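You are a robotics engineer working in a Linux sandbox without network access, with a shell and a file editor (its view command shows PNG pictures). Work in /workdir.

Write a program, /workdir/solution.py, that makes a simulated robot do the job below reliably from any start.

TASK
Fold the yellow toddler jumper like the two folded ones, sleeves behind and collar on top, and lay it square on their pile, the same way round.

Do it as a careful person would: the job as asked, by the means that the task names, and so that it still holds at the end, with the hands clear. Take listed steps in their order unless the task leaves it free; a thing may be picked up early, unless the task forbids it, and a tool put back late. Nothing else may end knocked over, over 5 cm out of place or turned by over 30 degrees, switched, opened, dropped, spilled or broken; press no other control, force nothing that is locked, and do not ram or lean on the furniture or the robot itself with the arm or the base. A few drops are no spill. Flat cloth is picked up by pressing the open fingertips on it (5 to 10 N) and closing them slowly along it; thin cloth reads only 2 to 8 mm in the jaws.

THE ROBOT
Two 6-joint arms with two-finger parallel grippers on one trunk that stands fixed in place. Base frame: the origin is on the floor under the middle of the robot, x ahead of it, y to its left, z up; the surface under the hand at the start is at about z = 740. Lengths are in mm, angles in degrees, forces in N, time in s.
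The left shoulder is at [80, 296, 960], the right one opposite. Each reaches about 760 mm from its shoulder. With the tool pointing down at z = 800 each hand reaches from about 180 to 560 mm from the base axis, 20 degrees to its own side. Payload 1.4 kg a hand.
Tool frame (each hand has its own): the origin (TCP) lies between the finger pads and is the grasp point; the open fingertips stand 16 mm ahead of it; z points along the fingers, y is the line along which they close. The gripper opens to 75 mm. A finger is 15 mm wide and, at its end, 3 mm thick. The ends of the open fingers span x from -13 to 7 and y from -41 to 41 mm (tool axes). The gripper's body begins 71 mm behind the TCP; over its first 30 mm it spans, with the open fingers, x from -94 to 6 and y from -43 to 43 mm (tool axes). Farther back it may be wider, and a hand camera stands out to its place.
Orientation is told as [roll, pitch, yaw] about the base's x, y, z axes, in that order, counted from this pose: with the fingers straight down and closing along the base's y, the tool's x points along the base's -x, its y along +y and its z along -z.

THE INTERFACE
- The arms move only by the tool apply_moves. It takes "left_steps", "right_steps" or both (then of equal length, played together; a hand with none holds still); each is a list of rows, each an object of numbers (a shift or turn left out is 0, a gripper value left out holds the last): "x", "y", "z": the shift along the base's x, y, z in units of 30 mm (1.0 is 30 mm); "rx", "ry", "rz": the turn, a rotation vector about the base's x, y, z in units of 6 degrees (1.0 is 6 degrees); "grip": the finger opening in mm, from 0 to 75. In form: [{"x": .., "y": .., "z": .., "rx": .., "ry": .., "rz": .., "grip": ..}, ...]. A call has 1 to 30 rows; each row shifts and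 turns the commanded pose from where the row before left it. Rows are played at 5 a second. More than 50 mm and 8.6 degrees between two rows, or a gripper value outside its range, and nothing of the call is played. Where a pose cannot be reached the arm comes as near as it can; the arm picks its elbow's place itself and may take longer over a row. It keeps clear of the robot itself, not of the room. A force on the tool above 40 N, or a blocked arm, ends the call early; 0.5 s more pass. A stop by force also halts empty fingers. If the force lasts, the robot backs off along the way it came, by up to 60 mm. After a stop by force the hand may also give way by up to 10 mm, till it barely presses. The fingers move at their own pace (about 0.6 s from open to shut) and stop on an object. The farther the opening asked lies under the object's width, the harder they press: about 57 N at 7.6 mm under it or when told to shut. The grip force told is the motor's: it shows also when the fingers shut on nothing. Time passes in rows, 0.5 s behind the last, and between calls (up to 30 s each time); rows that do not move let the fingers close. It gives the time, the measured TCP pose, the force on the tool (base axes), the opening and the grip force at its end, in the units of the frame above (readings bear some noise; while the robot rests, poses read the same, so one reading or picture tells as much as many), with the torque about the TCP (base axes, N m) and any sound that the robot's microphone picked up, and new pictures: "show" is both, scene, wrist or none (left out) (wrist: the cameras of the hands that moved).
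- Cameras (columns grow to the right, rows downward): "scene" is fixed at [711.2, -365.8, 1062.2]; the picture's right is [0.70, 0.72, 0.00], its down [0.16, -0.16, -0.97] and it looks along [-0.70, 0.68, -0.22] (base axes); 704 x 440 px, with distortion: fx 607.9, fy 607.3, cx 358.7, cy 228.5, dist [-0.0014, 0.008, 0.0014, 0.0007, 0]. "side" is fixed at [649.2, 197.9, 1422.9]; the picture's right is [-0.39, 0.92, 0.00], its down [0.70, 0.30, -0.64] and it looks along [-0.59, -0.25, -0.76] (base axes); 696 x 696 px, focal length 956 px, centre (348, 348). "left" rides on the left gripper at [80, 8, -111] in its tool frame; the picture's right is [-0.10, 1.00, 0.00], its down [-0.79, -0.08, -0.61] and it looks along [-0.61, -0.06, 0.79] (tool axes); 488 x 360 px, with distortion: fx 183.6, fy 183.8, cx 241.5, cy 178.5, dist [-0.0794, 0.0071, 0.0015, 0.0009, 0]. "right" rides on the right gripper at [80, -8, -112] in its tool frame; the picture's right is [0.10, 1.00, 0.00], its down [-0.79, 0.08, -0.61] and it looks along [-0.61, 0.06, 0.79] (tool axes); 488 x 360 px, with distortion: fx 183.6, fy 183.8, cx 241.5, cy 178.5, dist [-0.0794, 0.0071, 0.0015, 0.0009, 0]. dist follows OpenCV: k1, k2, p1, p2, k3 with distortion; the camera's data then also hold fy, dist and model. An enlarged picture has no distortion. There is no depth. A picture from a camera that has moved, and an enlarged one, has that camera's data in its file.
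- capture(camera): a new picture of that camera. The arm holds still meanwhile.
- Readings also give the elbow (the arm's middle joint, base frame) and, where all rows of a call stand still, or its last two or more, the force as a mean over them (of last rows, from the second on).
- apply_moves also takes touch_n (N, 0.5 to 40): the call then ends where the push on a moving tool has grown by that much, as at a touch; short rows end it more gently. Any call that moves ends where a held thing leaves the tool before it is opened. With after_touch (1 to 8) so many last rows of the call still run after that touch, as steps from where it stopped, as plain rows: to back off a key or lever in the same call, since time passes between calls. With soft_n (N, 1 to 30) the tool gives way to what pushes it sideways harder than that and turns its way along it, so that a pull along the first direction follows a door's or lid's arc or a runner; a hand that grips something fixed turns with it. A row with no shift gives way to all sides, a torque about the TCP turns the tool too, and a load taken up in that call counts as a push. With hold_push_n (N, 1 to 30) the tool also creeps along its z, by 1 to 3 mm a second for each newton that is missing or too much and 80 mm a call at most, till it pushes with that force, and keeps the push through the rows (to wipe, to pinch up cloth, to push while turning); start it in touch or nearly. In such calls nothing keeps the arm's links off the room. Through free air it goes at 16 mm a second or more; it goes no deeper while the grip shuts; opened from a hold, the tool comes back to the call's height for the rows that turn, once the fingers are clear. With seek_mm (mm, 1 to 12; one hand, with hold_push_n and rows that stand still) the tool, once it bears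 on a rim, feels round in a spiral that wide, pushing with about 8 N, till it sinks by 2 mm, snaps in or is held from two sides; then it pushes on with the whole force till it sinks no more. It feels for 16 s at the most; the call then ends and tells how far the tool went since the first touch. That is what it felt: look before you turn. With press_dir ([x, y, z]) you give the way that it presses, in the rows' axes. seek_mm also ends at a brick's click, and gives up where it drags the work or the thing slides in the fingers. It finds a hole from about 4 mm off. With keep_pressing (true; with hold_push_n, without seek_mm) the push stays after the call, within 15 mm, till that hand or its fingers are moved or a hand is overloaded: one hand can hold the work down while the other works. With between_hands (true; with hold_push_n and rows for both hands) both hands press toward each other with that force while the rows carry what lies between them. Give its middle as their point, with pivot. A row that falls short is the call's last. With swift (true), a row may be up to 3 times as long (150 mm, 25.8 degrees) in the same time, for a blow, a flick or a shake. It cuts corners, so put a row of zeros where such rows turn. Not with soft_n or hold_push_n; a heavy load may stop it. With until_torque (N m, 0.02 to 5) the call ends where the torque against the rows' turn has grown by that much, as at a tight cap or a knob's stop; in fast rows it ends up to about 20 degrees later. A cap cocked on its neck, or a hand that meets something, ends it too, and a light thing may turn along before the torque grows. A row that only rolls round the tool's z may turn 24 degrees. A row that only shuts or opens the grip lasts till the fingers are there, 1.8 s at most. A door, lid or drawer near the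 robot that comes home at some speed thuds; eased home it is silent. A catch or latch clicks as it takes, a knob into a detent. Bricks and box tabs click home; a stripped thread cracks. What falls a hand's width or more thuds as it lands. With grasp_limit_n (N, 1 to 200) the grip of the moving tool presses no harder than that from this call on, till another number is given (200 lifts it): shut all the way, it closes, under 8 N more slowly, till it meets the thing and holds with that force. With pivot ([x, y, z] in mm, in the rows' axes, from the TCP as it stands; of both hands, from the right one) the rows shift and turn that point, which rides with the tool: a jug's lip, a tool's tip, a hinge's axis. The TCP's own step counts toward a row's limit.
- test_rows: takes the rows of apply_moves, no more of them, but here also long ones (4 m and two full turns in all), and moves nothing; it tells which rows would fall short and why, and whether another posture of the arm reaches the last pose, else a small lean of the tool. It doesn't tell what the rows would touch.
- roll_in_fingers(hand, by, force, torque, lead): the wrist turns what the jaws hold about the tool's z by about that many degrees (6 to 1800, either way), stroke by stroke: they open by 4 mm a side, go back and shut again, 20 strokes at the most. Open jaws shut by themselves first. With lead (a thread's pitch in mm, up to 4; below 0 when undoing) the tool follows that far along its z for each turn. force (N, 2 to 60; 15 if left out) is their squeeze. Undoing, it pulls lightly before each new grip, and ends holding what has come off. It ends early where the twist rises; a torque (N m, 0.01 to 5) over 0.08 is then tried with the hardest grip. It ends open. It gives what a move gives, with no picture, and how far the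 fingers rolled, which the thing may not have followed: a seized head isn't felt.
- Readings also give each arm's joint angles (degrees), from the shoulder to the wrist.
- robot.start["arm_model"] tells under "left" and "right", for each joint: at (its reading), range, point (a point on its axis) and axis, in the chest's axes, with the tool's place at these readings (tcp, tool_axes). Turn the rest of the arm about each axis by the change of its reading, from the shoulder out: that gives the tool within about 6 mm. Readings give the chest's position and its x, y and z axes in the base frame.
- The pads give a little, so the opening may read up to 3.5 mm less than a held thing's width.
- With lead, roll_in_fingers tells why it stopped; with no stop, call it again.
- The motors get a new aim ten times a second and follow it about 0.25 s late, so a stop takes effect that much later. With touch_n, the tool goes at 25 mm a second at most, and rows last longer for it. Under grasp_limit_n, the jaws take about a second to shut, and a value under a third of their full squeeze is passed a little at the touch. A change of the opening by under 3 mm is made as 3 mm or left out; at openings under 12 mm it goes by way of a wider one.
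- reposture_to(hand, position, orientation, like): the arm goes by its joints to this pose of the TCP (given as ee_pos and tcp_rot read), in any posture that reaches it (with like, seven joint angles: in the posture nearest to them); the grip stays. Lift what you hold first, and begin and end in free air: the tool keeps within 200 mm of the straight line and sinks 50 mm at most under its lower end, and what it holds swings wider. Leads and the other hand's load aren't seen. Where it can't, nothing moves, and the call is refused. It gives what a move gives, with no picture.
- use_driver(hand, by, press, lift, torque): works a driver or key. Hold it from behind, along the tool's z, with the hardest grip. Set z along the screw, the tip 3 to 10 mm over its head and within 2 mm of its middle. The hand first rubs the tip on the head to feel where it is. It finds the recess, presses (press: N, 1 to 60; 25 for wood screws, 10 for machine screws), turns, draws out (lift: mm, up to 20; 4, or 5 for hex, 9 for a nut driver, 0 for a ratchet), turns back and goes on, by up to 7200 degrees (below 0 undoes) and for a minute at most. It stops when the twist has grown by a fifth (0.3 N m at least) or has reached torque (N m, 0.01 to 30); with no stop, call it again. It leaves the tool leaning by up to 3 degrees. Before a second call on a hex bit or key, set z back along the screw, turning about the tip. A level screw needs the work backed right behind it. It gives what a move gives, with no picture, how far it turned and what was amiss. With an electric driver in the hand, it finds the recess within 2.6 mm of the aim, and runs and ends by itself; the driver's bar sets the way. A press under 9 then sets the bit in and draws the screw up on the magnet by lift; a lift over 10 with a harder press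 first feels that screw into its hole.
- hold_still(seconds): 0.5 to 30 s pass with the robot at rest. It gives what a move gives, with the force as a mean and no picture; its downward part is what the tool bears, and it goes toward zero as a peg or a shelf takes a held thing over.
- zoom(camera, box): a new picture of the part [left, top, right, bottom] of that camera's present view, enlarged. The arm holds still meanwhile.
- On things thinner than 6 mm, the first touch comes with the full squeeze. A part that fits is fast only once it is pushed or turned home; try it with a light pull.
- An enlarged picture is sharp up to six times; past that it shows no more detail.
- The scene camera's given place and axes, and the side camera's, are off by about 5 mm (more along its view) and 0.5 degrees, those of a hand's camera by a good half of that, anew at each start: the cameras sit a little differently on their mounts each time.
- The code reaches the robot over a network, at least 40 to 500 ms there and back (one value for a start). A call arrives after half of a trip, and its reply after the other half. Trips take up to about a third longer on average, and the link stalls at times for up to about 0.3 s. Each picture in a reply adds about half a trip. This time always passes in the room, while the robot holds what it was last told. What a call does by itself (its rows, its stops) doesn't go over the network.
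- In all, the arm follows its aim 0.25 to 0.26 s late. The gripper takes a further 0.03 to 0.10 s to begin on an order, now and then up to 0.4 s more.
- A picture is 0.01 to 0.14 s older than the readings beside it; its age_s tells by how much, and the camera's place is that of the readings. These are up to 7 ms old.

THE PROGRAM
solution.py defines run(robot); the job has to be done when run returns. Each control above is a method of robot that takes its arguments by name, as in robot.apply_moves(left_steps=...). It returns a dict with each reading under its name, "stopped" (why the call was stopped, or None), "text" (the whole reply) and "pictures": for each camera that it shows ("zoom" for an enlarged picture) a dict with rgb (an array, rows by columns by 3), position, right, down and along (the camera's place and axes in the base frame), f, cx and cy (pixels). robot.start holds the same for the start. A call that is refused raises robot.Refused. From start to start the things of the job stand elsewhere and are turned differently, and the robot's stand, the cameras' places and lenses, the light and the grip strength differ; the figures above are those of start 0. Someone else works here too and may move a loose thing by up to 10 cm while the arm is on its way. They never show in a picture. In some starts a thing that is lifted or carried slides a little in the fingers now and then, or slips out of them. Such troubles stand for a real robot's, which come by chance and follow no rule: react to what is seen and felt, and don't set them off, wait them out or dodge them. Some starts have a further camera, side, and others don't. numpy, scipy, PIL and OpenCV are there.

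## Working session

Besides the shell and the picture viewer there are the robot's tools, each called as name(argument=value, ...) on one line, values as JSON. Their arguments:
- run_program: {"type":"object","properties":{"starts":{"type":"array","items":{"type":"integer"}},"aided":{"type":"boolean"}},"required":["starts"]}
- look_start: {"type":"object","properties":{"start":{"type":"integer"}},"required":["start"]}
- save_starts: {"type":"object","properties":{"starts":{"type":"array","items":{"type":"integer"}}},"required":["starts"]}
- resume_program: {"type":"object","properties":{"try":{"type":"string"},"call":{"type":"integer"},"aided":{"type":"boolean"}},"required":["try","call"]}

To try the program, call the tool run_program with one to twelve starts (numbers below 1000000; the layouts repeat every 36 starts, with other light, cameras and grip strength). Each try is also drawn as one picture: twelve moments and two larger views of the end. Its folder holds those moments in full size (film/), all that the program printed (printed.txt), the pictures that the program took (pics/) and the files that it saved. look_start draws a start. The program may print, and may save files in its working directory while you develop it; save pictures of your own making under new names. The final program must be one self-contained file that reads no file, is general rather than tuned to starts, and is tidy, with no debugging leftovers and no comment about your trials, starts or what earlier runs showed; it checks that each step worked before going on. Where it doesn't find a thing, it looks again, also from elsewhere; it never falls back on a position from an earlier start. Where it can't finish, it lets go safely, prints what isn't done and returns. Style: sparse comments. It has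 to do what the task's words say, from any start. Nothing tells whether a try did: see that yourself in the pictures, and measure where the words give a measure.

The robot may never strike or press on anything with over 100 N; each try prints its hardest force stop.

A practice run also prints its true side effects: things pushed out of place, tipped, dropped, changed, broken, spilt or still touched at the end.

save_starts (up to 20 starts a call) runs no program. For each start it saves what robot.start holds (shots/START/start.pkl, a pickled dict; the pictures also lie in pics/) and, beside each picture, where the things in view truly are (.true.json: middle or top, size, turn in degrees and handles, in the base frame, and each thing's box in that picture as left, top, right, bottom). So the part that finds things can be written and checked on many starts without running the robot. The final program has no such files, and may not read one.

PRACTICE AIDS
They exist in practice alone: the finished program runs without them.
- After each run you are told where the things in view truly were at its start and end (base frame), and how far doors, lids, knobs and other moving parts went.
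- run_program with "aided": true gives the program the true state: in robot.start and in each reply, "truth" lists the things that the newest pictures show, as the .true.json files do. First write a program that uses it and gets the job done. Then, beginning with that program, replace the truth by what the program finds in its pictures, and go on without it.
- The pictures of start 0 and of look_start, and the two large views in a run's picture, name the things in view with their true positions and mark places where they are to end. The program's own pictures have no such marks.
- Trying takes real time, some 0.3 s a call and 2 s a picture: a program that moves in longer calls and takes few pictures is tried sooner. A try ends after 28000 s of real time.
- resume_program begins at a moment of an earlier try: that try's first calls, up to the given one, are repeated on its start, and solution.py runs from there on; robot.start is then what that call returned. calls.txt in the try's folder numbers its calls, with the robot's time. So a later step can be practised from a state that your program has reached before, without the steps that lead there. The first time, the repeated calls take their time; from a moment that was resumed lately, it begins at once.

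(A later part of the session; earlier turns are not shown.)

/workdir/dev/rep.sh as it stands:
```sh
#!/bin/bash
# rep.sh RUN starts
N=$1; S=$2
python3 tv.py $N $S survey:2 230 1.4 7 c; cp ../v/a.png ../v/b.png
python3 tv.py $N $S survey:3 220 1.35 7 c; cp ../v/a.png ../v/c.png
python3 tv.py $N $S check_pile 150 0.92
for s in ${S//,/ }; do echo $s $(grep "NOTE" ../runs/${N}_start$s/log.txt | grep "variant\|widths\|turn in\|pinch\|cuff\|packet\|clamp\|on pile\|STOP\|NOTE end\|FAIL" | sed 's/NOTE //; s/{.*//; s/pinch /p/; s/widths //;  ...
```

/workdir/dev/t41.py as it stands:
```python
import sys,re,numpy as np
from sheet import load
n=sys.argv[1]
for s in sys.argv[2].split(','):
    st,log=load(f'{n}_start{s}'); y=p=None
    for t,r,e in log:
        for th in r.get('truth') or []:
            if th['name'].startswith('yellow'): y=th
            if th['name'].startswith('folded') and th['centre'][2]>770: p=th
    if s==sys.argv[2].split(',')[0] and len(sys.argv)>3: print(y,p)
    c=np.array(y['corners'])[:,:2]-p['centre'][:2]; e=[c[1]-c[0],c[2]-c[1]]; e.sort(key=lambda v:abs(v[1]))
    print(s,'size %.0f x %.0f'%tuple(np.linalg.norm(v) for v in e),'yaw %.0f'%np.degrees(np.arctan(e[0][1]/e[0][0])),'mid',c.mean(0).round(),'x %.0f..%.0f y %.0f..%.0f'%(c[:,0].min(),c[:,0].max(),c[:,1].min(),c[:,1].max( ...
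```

run_program(starts=[144,145,146,147,148,149,150,151,153,154,172,176], aided=true)

```text
start 144: the program ran to its end; ended at 275 s after 125 calls; force stops 0; side effects: none; picture: runs/034_start144/film.png
truly, at the start (base frame, mm): yellow toddler jumper middle [359.0, 101.0, 742.0], its own corners (two of the hem, then the upper outer ends) [[259.0, 454.0, 746.0], [257.0, -252.0, 746.0], [500.0, -64.0, 741.0], [501.0, 265.0, 741.0]], the middle of its top edge [542.0, 100.0, 742.0], 100% lying open
truly, at the end (base frame, mm): yellow toddler jumper middle [283.0, -456.0, 804.0], its own corners (two of the hem, then the upper outer ends) [[298.0, -422.0, 796.0], [277.0, -547.0, 792.0], [347.0, -515.0, 805.0], [373.0, -396.0, 802.0]], the middle of its top edge [388.0, -478.0, 793.0], 23% lying open; folded toddler jumper middle [302.0, -454.0, 778.0], turned -89.0 degrees; folded toddler jumper middle [296.0, -447.0, 753.0], turned -91.0 degrees; green muslin middle [358.0, -751.0, 758.0], its own corners [[346.0, -754.0, 741.0], [320.0, -832.0, 741.0], [426.0, -805.0, 741.0], [457.0, -673.0, 741.0]], 29% lying open
fold_in_half was cut short: stopped in row 6 (left hand): the held thing left the tool; the commanded pose is now the measured one
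The jumper lies folded on the pile.

start 145: the program ran to its end; ended at 251 s after 114 calls; force stops 0; side effects: none; picture: runs/034_start145/film.png
truly, at the start (base frame, mm): yellow toddler jumper middle [442.0, 12.0, 742.0], its own corners (two of the hem, then the upper outer ends) [[362.0, 371.0, 746.0], [320.0, -334.0, 746.0], [574.0, -160.0, 741.0], [593.0, 168.0, 741.0]], the middle of its top edge [625.0, 1.0, 742.0], 100% lying open; folded toddler jumper middle [352.0, -554.0, 778.0], turned -89.0 degrees; folded toddler jumper middle [346.0, -547.0, 753.0], turned -91.0 degrees
truly, at the end (base frame, mm): yellow toddler jumper middle [340.0, -556.0, 802.0], its own corners (two of the hem, then the upper outer ends) [[335.0, -516.0, 797.0], [350.0, -595.0, 796.0], [449.0, -619.0, 791.0], [442.0, -518.0, 791.0]], the middle of its top edge [453.0, -542.0, 768.0], 27% lying open; folded toddler jumper middle [352.0, -554.0, 778.0], turned -89.0 degrees; folded toddler jumper middle [346.0, -547.0, 753.0], turned -91.0 degrees; green muslin middle [408.0, -851.0, 758.0], its own corners [[396.0, -854.0, 741.0], [370.0, -932.0, 741.0], [476.0, -905.0, 741.0], [507.0, -773.0, 741.0]], 29% lying open
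The jumper lies folded on the pile.

start 146: the program ran to its end; ended at 254 s after 108 calls; force stops 0; side effects: none; picture: runs/034_start146/film.png
truly, at the start (base frame, mm): yellow toddler jumper middle [430.0, 66.0, 742.0], its own corners (two of the hem, then the upper outer ends) [[313.0, 414.0, 746.0], [346.0, -291.0, 746.0], [579.0, -91.0, 741.0], [564.0, 237.0, 741.0]], the middle of its top edge [613.0, 75.0, 742.0], 100% lying open; folded toddler jumper middle [352.0, -504.0, 778.0], turned -89.0 degrees; folded toddler jumper middle [346.0, -497.0, 753.0], turned -91.0 degrees
truly, at the end (base frame, mm): yellow toddler jumper middle [336.0, -501.0, 803.0], its own corners (two of the hem, then the upper outer ends) [[327.0, -428.0, 810.0], [370.0, -564.0, 806.0], [419.0, -549.0, 798.0], [412.0, -429.0, 804.0]], the middle of its top edge [447.0, -498.0, 789.0], 26% lying open; folded toddler jumper middle [352.0, -504.0, 778.0], turned -89.0 degrees; folded toddler jumper middle [346.0, -497.0, 753.0], turned -91.0 degrees; green muslin middle [408.0, -801.0, 758.0], its own corners [[396.0, -804.0, 741.0], [370.0, -882.0, 741.0], [476.0, -855.0, 741.0], [507.0, -723.0, 741.0]], 29% lying open
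The jumper lies folded on the pile.

start 147: the program ran to its end; ended at 301 s after 121 calls; force stops 0; side effects: none; picture: runs/034_start147/film.png
truly, at the start (base frame, mm): yellow toddler jumper middle [466.0, -47.0, 742.0], its own corners (two of the hem, then the upper outer ends) [[368.0, 307.0, 746.0], [363.0, -399.0, 746.0], [606.0, -212.0, 741.0], [609.0, 116.0, 741.0]], the middle of its top edge [649.0, -48.0, 742.0], 100% lying open; folded toddler jumper middle [352.0, -604.0, 778.0], turned -89.0 degrees; folded toddler jumper middle [346.0, -597.0, 753.0], turned -91.0 degrees
truly, at the end (base frame, mm): yellow toddler jumper middle [329.0, -611.0, 804.0], its own corners (two of the hem, then the upper outer ends) [[357.0, -533.0, 806.0], [334.0, -682.0, 805.0], [381.0, -700.0, 797.0], [394.0, -560.0, 796.0]], the middle of its top edge [430.0, -624.0, 799.0], 24% lying open; folded toddler jumper middle [348.0, -605.0, 778.0], turned -90.0 degrees; folded toddler jumper middle [343.0, -598.0, 753.0], turned -92.0 degrees; green muslin middle [408.0, -901.0, 758.0], its own corners [[396.0, -904.0, 741.0], [370.0, -982.0, 741.0], [476.0, -955.0, 741.0], [507.0, -823.0, 741.0]], 29% lying open
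Gave up: laying it square on the pile did not work. Not done: laying it square on the pile

start 148: the program ran to its end; ended at 248 s after 108 calls; force stops 0; side effects: none; picture: runs/034_start148/film.png
truly, at the start (base frame, mm): yellow toddler jumper middle [441.0, 1.0, 742.0], its own corners (two of the hem, then the upper outer ends) [[350.0, 357.0, 746.0], [330.0, -349.0, 746.0], [578.0, -167.0, 741.0], [587.0, 161.0, 741.0]], the middle of its top edge [624.0, -4.0, 742.0], 100% lying open
truly, at the end (base frame, mm): yellow toddler jumper middle [335.0, -561.0, 804.0], its own corners (two of the hem, then the upper outer ends) [[339.0, -497.0, 807.0], [366.0, -628.0, 806.0], [413.0, -608.0, 801.0], [420.0, -533.0, 797.0]], the middle of its top edge [441.0, -564.0, 792.0], 23% lying open; folded toddler jumper middle [352.0, -554.0, 778.0], turned -89.0 degrees; folded toddler jumper middle [346.0, -547.0, 753.0], turned -91.0 degrees; green muslin middle [408.0, -851.0, 758.0], its own corners [[396.0, -854.0, 741.0], [370.0, -932.0, 741.0], [476.0, -905.0, 741.0], [507.0, -773.0, 741.0]], 29% lying open
The jumper lies folded on the pile.

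start 149: the program ran to its end; ended at 260 s after 108 calls; force stops 0; side effects: none; picture: runs/034_start149/film.png
truly, at the start (base frame, mm): yellow toddler jumper middle [380.0, 68.0, 742.0], its own corners (two of the hem, then the upper outer ends) [[299.0, 426.0, 746.0], [260.0, -279.0, 746.0], [512.0, -104.0, 741.0], [531.0, 224.0, 741.0]], the middle of its top edge [563.0, 58.0, 742.0], 100% lying open; folded toddler jumper middle [302.0, -504.0, 778.0], turned -89.0 degrees; folded toddler jumper middle [296.0, -497.0, 753.0], turned -91.0 degrees
truly, at the end (base frame, mm): yellow toddler jumper middle [278.0, -512.0, 805.0], its own corners (two of the hem, then the upper outer ends) [[323.0, -472.0, 798.0], [270.0, -598.0, 801.0], [345.0, -582.0, 803.0], [363.0, -490.0, 797.0]], the middle of its top edge [387.0, -520.0, 790.0], 22% lying open; folded toddler jumper middle [294.0, -506.0, 778.0], turned -90.0 degrees; folded toddler jumper middle [290.0, -499.0, 753.0], turned -93.0 degrees; green muslin middle [358.0, -801.0, 758.0], its own corners [[346.0, -804.0, 741.0], [320.0, -882.0, 741.0], [426.0, -855.0, 741.0], [457.0, -723.0, 741.0]], 29% lying open
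The jumper lies folded on the pile.

start 150: the program ran to its end; ended at 331 s after 140 calls; force stops 2, the hardest at 40 N; side effects: none; picture: runs/034_start150/film.png
truly, at the start (base frame, mm): yellow toddler jumper middle [463.0, -100.0, 742.0], its own corners (two of the hem, then the upper outer ends) [[362.0, 253.0, 746.0], [362.0, -453.0, 746.0], [605.0, -265.0, 741.0], [605.0, 64.0, 741.0]], the middle of its top edge [646.0, -100.0, 742.0], 100% lying open; folded toddler jumper middle [402.0, -604.0, 778.0], turned -89.0 degrees; folded toddler jumper middle [396.0, -597.0, 753.0], turned -91.0 degrees
truly, at the end (base frame, mm): yellow toddler jumper middle [390.0, -607.0, 804.0], its own corners (two of the hem, then the upper outer ends) [[438.0, -555.0, 804.0], [392.0, -688.0, 804.0], [468.0, -655.0, 800.0], [459.0, -570.0, 803.0]], the middle of its top edge [482.0, -615.0, 800.0], 23% lying open; folded toddler jumper middle [401.0, -604.0, 778.0], turned -89.0 degrees; folded toddler jumper middle [396.0, -597.0, 753.0], turned -91.0 degrees; green muslin middle [458.0, -901.0, 758.0], its own corners [[446.0, -904.0, 741.0], [420.0, -982.0, 741.0], [526.0, -955.0, 741.0], [557.0, -823.0, 741.0]], 29% lying open
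fold_in_half was cut short: stopped in row 5 (left hand): the force on the tool passed its limit at 40 N (the readings are from after the stop); the commanded pose is now the measured one
fold_in_half was cut short: stopped in row 5 (left hand): the force on the tool passed its limit at 40 N (the readings are from after the stop); the commanded pose is now the measured one
The jumper lies folded on the pile.

start 151: the program ran to its end; ended at 252 s after 108 calls; force stops 0; side effects: none; picture: runs/034_start151/film.png
truly, at the start (base frame, mm): yellow toddler jumper middle [413.0, 50.0, 742.0], its own corners (two of the hem, then the upper outer ends) [[312.0, 403.0, 746.0], [312.0, -303.0, 746.0], [555.0, -115.0, 741.0], [555.0, 214.0, 741.0]], the middle of its top edge [596.0, 50.0, 742.0], 100% lying open; folded toddler jumper middle [352.0, -454.0, 778.0], turned -89.0 degrees; folded toddler jumper middle [346.0, -447.0, 753.0], turned -91.0 degrees
truly, at the end (base frame, mm): yellow toddler jumper middle [327.0, -458.0, 805.0], its own corners (two of the hem, then the upper outer ends) [[336.0, -405.0, 803.0], [333.0, -547.0, 804.0], [405.0, -506.0, 801.0], [399.0, -428.0, 798.0]], the middle of its top edge [435.0, -453.0, 793.0], 23% lying open; folded toddler jumper middle [352.0, -454.0, 778.0], turned -89.0 degrees; folded toddler jumper middle [346.0, -447.0, 753.0], turned -91.0 degrees; green muslin middle [408.0, -751.0, 758.0], its own corners [[396.0, -754.0, 741.0], [370.0, -832.0, 741.0], [476.0, -805.0, 741.0], [507.0, -673.0, 741.0]], 29% lying open
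The jumper lies folded on the pile.

start 153: the program ran to its end; ended at 224 s after 98 calls; force stops 0; side effects: none; picture: runs/034_start153/film.png
truly, at the start (base frame, mm): yellow toddler jumper middle [363.0, -100.0, 742.0], its own corners (two of the hem, then the upper outer ends) [[262.0, 253.0, 746.0], [262.0, -453.0, 746.0], [505.0, -264.0, 741.0], [505.0, 64.0, 741.0]], the middle of its top edge [546.0, -100.0, 742.0], 100% lying open; folded toddler jumper middle [302.0, -604.0, 778.0], turned -89.0 degrees; folded toddler jumper middle [296.0, -597.0, 753.0], turned -91.0 degrees
truly, at the end (base frame, mm): yellow toddler jumper middle [288.0, -611.0, 804.0], its own corners (two of the hem, then the upper outer ends) [[326.0, -579.0, 797.0], [324.0, -649.0, 800.0], [375.0, -661.0, 802.0], [370.0, -585.0, 798.0]], the middle of its top edge [396.0, -618.0, 793.0], 23% lying open; folded toddler jumper middle [302.0, -604.0, 778.0], turned -89.0 degrees; folded toddler jumper middle [296.0, -597.0, 753.0], turned -91.0 degrees; green muslin middle [358.0, -901.0, 758.0], its own corners [[346.0, -904.0, 741.0], [320.0, -982.0, 741.0], [426.0, -955.0, 741.0], [457.0, -823.0, 741.0]], 29% lying open
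The jumper lies folded on the pile.

start 154: the program ran to its end; ended at 256 s after 108 calls; force stops 0; side effects: none; picture: runs/034_start154/film.png
truly, at the start (base frame, mm): yellow toddler jumper middle [463.0, -50.0, 742.0], its own corners (two of the hem, then the upper outer ends) [[362.0, 303.0, 746.0], [362.0, -403.0, 746.0], [605.0, -215.0, 741.0], [605.0, 114.0, 741.0]], the middle of its top edge [646.0, -50.0, 742.0], 100% lying open
truly, at the end (base frame, mm): yellow toddler jumper middle [384.0, -559.0, 804.0], its own corners (two of the hem, then the upper outer ends) [[408.0, -492.0, 805.0], [412.0, -593.0, 796.0], [471.0, -611.0, 802.0], [451.0, -511.0, 797.0]], the middle of its top edge [493.0, -566.0, 791.0], 24% lying open; folded toddler jumper middle [402.0, -554.0, 778.0], turned -89.0 degrees; folded toddler jumper middle [396.0, -547.0, 753.0], turned -91.0 degrees; green muslin middle [458.0, -851.0, 758.0], its own corners [[446.0, -854.0, 741.0], [420.0, -932.0, 741.0], [526.0, -905.0, 741.0], [557.0, -773.0, 741.0]], 29% lying open
The jumper lies folded on the pile.

start 172: the program ran to its end; ended at 327 s after 130 calls; force stops 0; side effects: none; picture: runs/034_start172/film.png
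truly, at the start (base frame, mm): yellow toddler jumper middle [463.0, 50.0, 742.0], its own corners (two of the hem, then the upper outer ends) [[362.0, 403.0, 746.0], [362.0, -303.0, 746.0], [605.0, -115.0, 741.0], [605.0, 214.0, 741.0]], the middle of its top edge [646.0, 50.0, 742.0], 100% lying open; folded toddler jumper middle [402.0, -454.0, 778.0], turned -89.0 degrees; folded toddler jumper middle [396.0, -447.0, 753.0], turned -91.0 degrees
truly, at the end (base frame, mm): yellow toddler jumper middle [387.0, -455.0, 804.0], its own corners (two of the hem, then the upper outer ends) [[399.0, -373.0, 806.0], [425.0, -507.0, 799.0], [463.0, -498.0, 800.0], [469.0, -422.0, 797.0]], the middle of its top edge [485.0, -465.0, 798.0], 23% lying open; folded toddler jumper middle [402.0, -454.0, 778.0], turned -89.0 degrees; folded toddler jumper middle [396.0, -447.0, 753.0], turned -91.0 degrees; green muslin middle [458.0, -751.0, 758.0], its own corners [[446.0, -754.0, 741.0], [420.0, -832.0, 741.0], [526.0, -805.0, 741.0], [557.0, -673.0, 741.0]], 29% lying open
clamp_fold was cut short: the fingers did not shut evenly on the fold
The jumper lies folded on the pile.

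start 176: the program ran to its end; ended at 217 s after 97 calls; force stops 0; side effects: none; picture: runs/034_start176/film.png
truly, at the start (base frame, mm): yellow toddler jumper middle [463.0, 50.0, 742.0], its own corners (two of the hem, then the upper outer ends) [[362.0, 403.0, 746.0], [362.0, -303.0, 746.0], [605.0, -115.0, 741.0], [605.0, 214.0, 741.0]], the middle of its top edge [646.0, 50.0, 742.0], 100% lying open; folded toddler jumper middle [402.0, -454.0, 778.0], turned -89.0 degrees; folded toddler jumper middle [396.0, -447.0, 753.0], turned -91.0 degrees
truly, at the end (base frame, mm): yellow toddler jumper middle [381.0, -456.0, 803.0], its own corners (two of the hem, then the upper outer ends) [[407.0, -415.0, 796.0], [410.0, -518.0, 803.0], [453.0, -497.0, 799.0], [469.0, -407.0, 798.0]], the middle of its top edge [491.0, -466.0, 795.0], 24% lying open; folded toddler jumper middle [402.0, -454.0, 778.0], turned -89.0 degrees; folded toddler jumper middle [396.0, -447.0, 753.0], turned -91.0 degrees; green muslin middle [458.0, -751.0, 758.0], its own corners [[446.0, -754.0, 741.0], [420.0, -832.0, 741.0], [526.0, -805.0, 741.0], [557.0, -673.0, 741.0]], 29% lying open
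The jumper lies folded on the pile.
```

```bash
cd /workdir/dev; S=144,145,146,147,148,149,150,151,153,154,172,176; ./rep.sh 034 $S | cut -c1-800; python3 t41.py 034 $S
```

```text
144 p0 [3.4,3.2];p0 [2.3,2.1];[[161,177,196,188,173,162,133],[150,169,178,177,162,158,122]];left [165. 197. 151. -21.];p0 [3.0];right [180. 182. 166. -6.];p0 [3.0];[[95,88,91,95,96,99,101],[68,67,60,59,86,64,64]];cuff right [ 28. 238. 94.];p0 [2.7];[[95,87,91,94,96,99,102],[68,68,61,60,70,64,65]];p0 [1.3,3.6];STOP fold_in_half Dropped('stopped in row 6 (left hand): the held thing left the tool; the commanded pose is now the measured on;p0 [3.8,3.4];packet [531. 38.] yaw 19.5 size 174 x 172 out 10;clamp 8.7;on pile [ 300. -455.] yaw 0.3 size 172 x 171 out 12 off [-1. 0.];
145 p0 [3.3,3.3];p0 [2.5,2.6];[[162,190,210,217,194,173,131],[144,178,197,205,186,168,120]];left [180. 216. 166. -40.];p0 [3.9];right [180. 200. 166. -24.];p0 [3.9];[[75,79,76,76,77,83,83],[87,87,86,86,102,91,92]];cuff right [ 14. 270. 104.];p0 [3.5];[[76,77,77,76,78,80,83],[85,89,88,90,87,91,93]];p1 [3.4,0.7];p0 [3.9,3.5];packet [564. 14.] yaw 11.7 size 201 x 183 out 8;clamp 7.5;on pile [ 349. -551.] yaw 0.1 size 190 x 184 out 5 off [ 3. -0.];
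146 p0 [3.6,3.6];p0 [2.1,2.1];[[168,176,201,196,177,166,129],[156,186,192,198,184,158,124]];left [170. 202. 156. -26.];p0 [2.7];right [180. 196. 166. -20.];p0 [4.4];[[89,84,82,85,88,91,92],[89,88,88,88,103,91,92]];cuff right [ 13. 265. 103.];p0 [3.6];[[88,84,81,84,86,89,91],[89,90,91,90,91,93,91]];p0 [2.3,3.1];packet [545. 21.] yaw 9.0 size 177 x 194 out 8;clamp 7.6;on pile [ 343. -502.] yaw 0.3 size 175 x 193 out 6 off [1. 4.];
147 p0 [3.5,3.5];p0 [2.1,2.2];[[149,175,188,205,189,178,125],[167,174,194,188,175,166,126]];left [180. 199. 166. -23.];p0 [5.0];right [170. 195. 156. -19.];p0 [3.8];[[91,84,80,81,98,88,89],[93,91,90,106,99,94,95]];cuff left [ 15. 250. 100.];p0 [3.8];cuff right [ 19. 222. 110.];p0 [4.2];[[94,85,83,85,84,88,90],[99,99,95,93,91,97,98]];p0 [1.8,1.8];packet [540. 14.] yaw 12.3 size 170 x 197 out 9;clamp 7.8;on pile [ 339. -614.] yaw -3.0 size 172 x 197 out 9 off [ -5. -10.];
148 p0 [3.4,3.4];p0 [2.6,2.6];[[162,181,205,208,188,175,126],[156,179,188,197,184,164,148]];left [180. 213. 166. -37.];p0 [3.9];right [180. 192. 166. -16.];p0 [4.2];[[71,75,73,76,76,81,82],[87,88,88,87,103,88,91]];cuff right [ 16. 270. 104.];p0 [3.9];[[71,74,73,75,76,81,82],[88,89,89,88,88,87,90]];p0 [3.4,3.1];packet [550. 20.] yaw 13.4 size 175 x 179 out 12;clamp 8.3;on pile [ 349. -558.] yaw -2.7 size 175 x 175 out 11 off [-0. -7.];
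149 p0 [3.4,3.2];p0 [2.0,2.2];[[159,184,203,210,189,165,127],[154,171,184,180,170,162,126]];left [180. 209. 166. -33.];p0 [3.8];right [180. 187. 166. -11.];p0 [4.4];[[94,82,76,79,82,89,92],[76,78,73,74,87,73,72]];cuff right [ 17. 245. 92.];p0 [3.6];[[94,81,76,79,83,89,92],[78,78,74,75,73,73,72]];p0 [2.8,3.6];packet [538. 27.] yaw 16.2 size 176 x 173 out 13;clamp 9.4;on pile [ 293. -514.] yaw -3.0 size 177 x 167 out 5 off [-4. -6.];
150 p0 [2.5,2.8];p0 [2.5,2.5];[[151,177,191,203,187,168,155],[161,195,212,223,209,189,131]];left [180. 198. 166. -22.];p0 [4.0];right [180. 215. 166. -39.];p0 [4.0];[[87,84,81,81,95,84,87],[83,84,81,82,90,86,88]];cuff left [ 11. 265. 96.];p0 [3.7];cuff right [ 16. 232. 102.];p0 [2.8];[[87,84,83,85,84,88,91],[84,85,84,84,83,87,89]];STOP pStopped('stopped in row 5 (left hand): the force on the tool passed its limit at 40 N (the readings are from a;STOP pStopped('stopped in row 5 (left hand): the force on the tool passed its limit at 40 N (the readings are from a;p0 [4.0,3.1];packet [535. 31.] yaw 11.6 size 169 x 186 out 9;clamp 9.9;on pile [ 394. -609.] yaw -2.1 size 171 x 184 out 7 off [ 3. -4.];
151 p0 [3.4,3.4];p0 [2.1,2.3];[[164,189,212,214,194,180,133],[143,173,183,191,174,162,118]];left [180. 217. 166. -41.];p0 [4.2];right [180. 195. 166. -19.];p0 [4.9];[[80,75,74,76,81,86,87],[88,83,80,80,94,80,77]];cuff right [ 14. 260. 95.];p0 [4.0];[[80,73,74,75,80,85,87],[89,85,81,81,77,79,77]];p0 [2.7,3.6];packet [545. 13.] yaw 16.7 size 172 x 179 out 10;clamp 8.2;on pile [ 343. -452.] yaw -0.2 size 174 x 175 out 10 off [-6. 1.];
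153 p0 [3.6,3.6];p0 [2.1,2.1];[[150,180,197,204,184,174,126],[156,180,197,201,177,159,128]];left [180. 202. 166. -26.];p0 [3.0];right [180. 201. 166. -25.];p0 [4.2];[[83,78,76,77,79,84,86],[83,83,80,81,83,84,87]];p0 [3.9,3.6];packet [546. 23.] yaw 14.0 size 181 x 179 out 11;clamp 7.8;on pile [ 300. -612.] yaw -1.5 size 175 x 177 out 5 off [ 1. -8.];
154 p0 [3.4,3.7];p0 [2.2,2.2];[[151,180,199,210,200,182,174],[166,184,196,201,175,154,129]];left [180. 206. 166. -30.];p0 [3.7];right [180. 201. 166. -25.];p0 [4.0];[[88,82,81,81,99,82,85],[87,80,79,84,83,83,83]];cuff left [ 18. 250. 101.];p0 [3.1];[[87,85,82,83,80,84,87],[88,82,80,83,84,85,84]];p0 [2.2,3.4];packet [549. 26.] yaw 16.1 size 183 x 182 out 7;clamp 8.1;on pile [ 395. -563.] yaw -0.5 size 176 x 179 out 7 off [ 1. -6.];
172 p0 [3.4,3.6];p0 [2.2,2.2];[[154,176,200,210,192,179,165],[158,181,192,197,189,170,153]];left [180. 207. 166. -31.];p0 [4.3];right [180. 194. 166. -18.];p0 [4.3];[[91,82,74,75,87,78,80],[93,91,92,92,110,99,100]];cuff left [ 13. 255. 90.];p0 [4.1];cuff right [ 12. 260. 111.];p0 [3.8];[[91,82,76,76,75,78,79],[92,91,94,94,98,100,103]];p0 [3.6,3.1];packet [549. 7.] yaw 7.8 size 172 x 188 out 8;STOP clamp_fold Stopped('the fingers did not shut evenly on the fold');packet [551. 6.] yaw 10.3 size 172 x 189 out 9;clamp 8.2;on pile [ 397. -458.] yaw -0.7 size 175 x 177 out 6 off [ 1. -4.];
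176 p0 [3.7,3.3];p0 [2.6,2.6];[[160,174,193,193,172,158,121],[158,192,209,219,206,184,167]];left [180. 198. 166. -22.];p0 [3.7];right [180. 213. 166. -37.];p0 [3.7];[[96,90,85,86,86,91,93],[81,83,80,81,84,85,88]];p0 [2.6,3.3];packet [547. 28.] yaw 10.8 size 179 x 188 out 12;clamp 8.5;on pile [ 393. -458.] yaw 1.5 size 175 x 182 out 10 off [-2. -4.];
144 size 168 x 188 yaw -8 mid [-4.  4.] x -87..79 y -94..94 top 828.0 neck [ 86. -24.]
145 size 184 x 193 yaw -2 mid [8. 1.] x -94..104 y -93..100 top 820.0 neck [101.  12.]
146 size 156 x 192 yaw -2 mid [-4.  0.] x -91..79 y -94..98 top 824.0 neck [95.  6.]
147 size 158 x 193 yaw -4 mid [-5. -4.] x -87..81 y -110..94 top 825.0 neck [ 82. -19.]
148 size 172 x 185 yaw -0 mid [-4. -7.] x -84..88 y -103..80 top 825.0 neck [ 89. -10.]
149 size 171 x 166 yaw -4 mid [ 3. -2.] x -84..91 y -93..86 top 828.0 neck [ 93. -14.]
150 size 153 x 185 yaw -3 mid [ 1. -1.] x -76..79 y -101..91 top 829.0 neck [ 81. -11.]
151 size 154 x 178 yaw -5 mid [-11.   2.] x -93..78 y -90..87 top 829.0 neck [83.  1.]
153 size 174 x 181 yaw -0 mid [ 0. -7.] x -85..89 y -107..75 top 825.0 neck [ 94. -14.]
154 size 157 x 189 yaw -7 mid [-2. -8.] x -85..82 y -107..82 top 822.0 neck [ 91. -12.]
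172 size 170 x 168 yaw -2 mid [ 0. -4.] x -85..85 y -89..84 top 828.0 neck [ 83. -11.]
176 size 159 x 189 yaw -1 mid [-2. -2.] x -87..80 y -96..93 top 823.0 neck [ 89. -12.]
```

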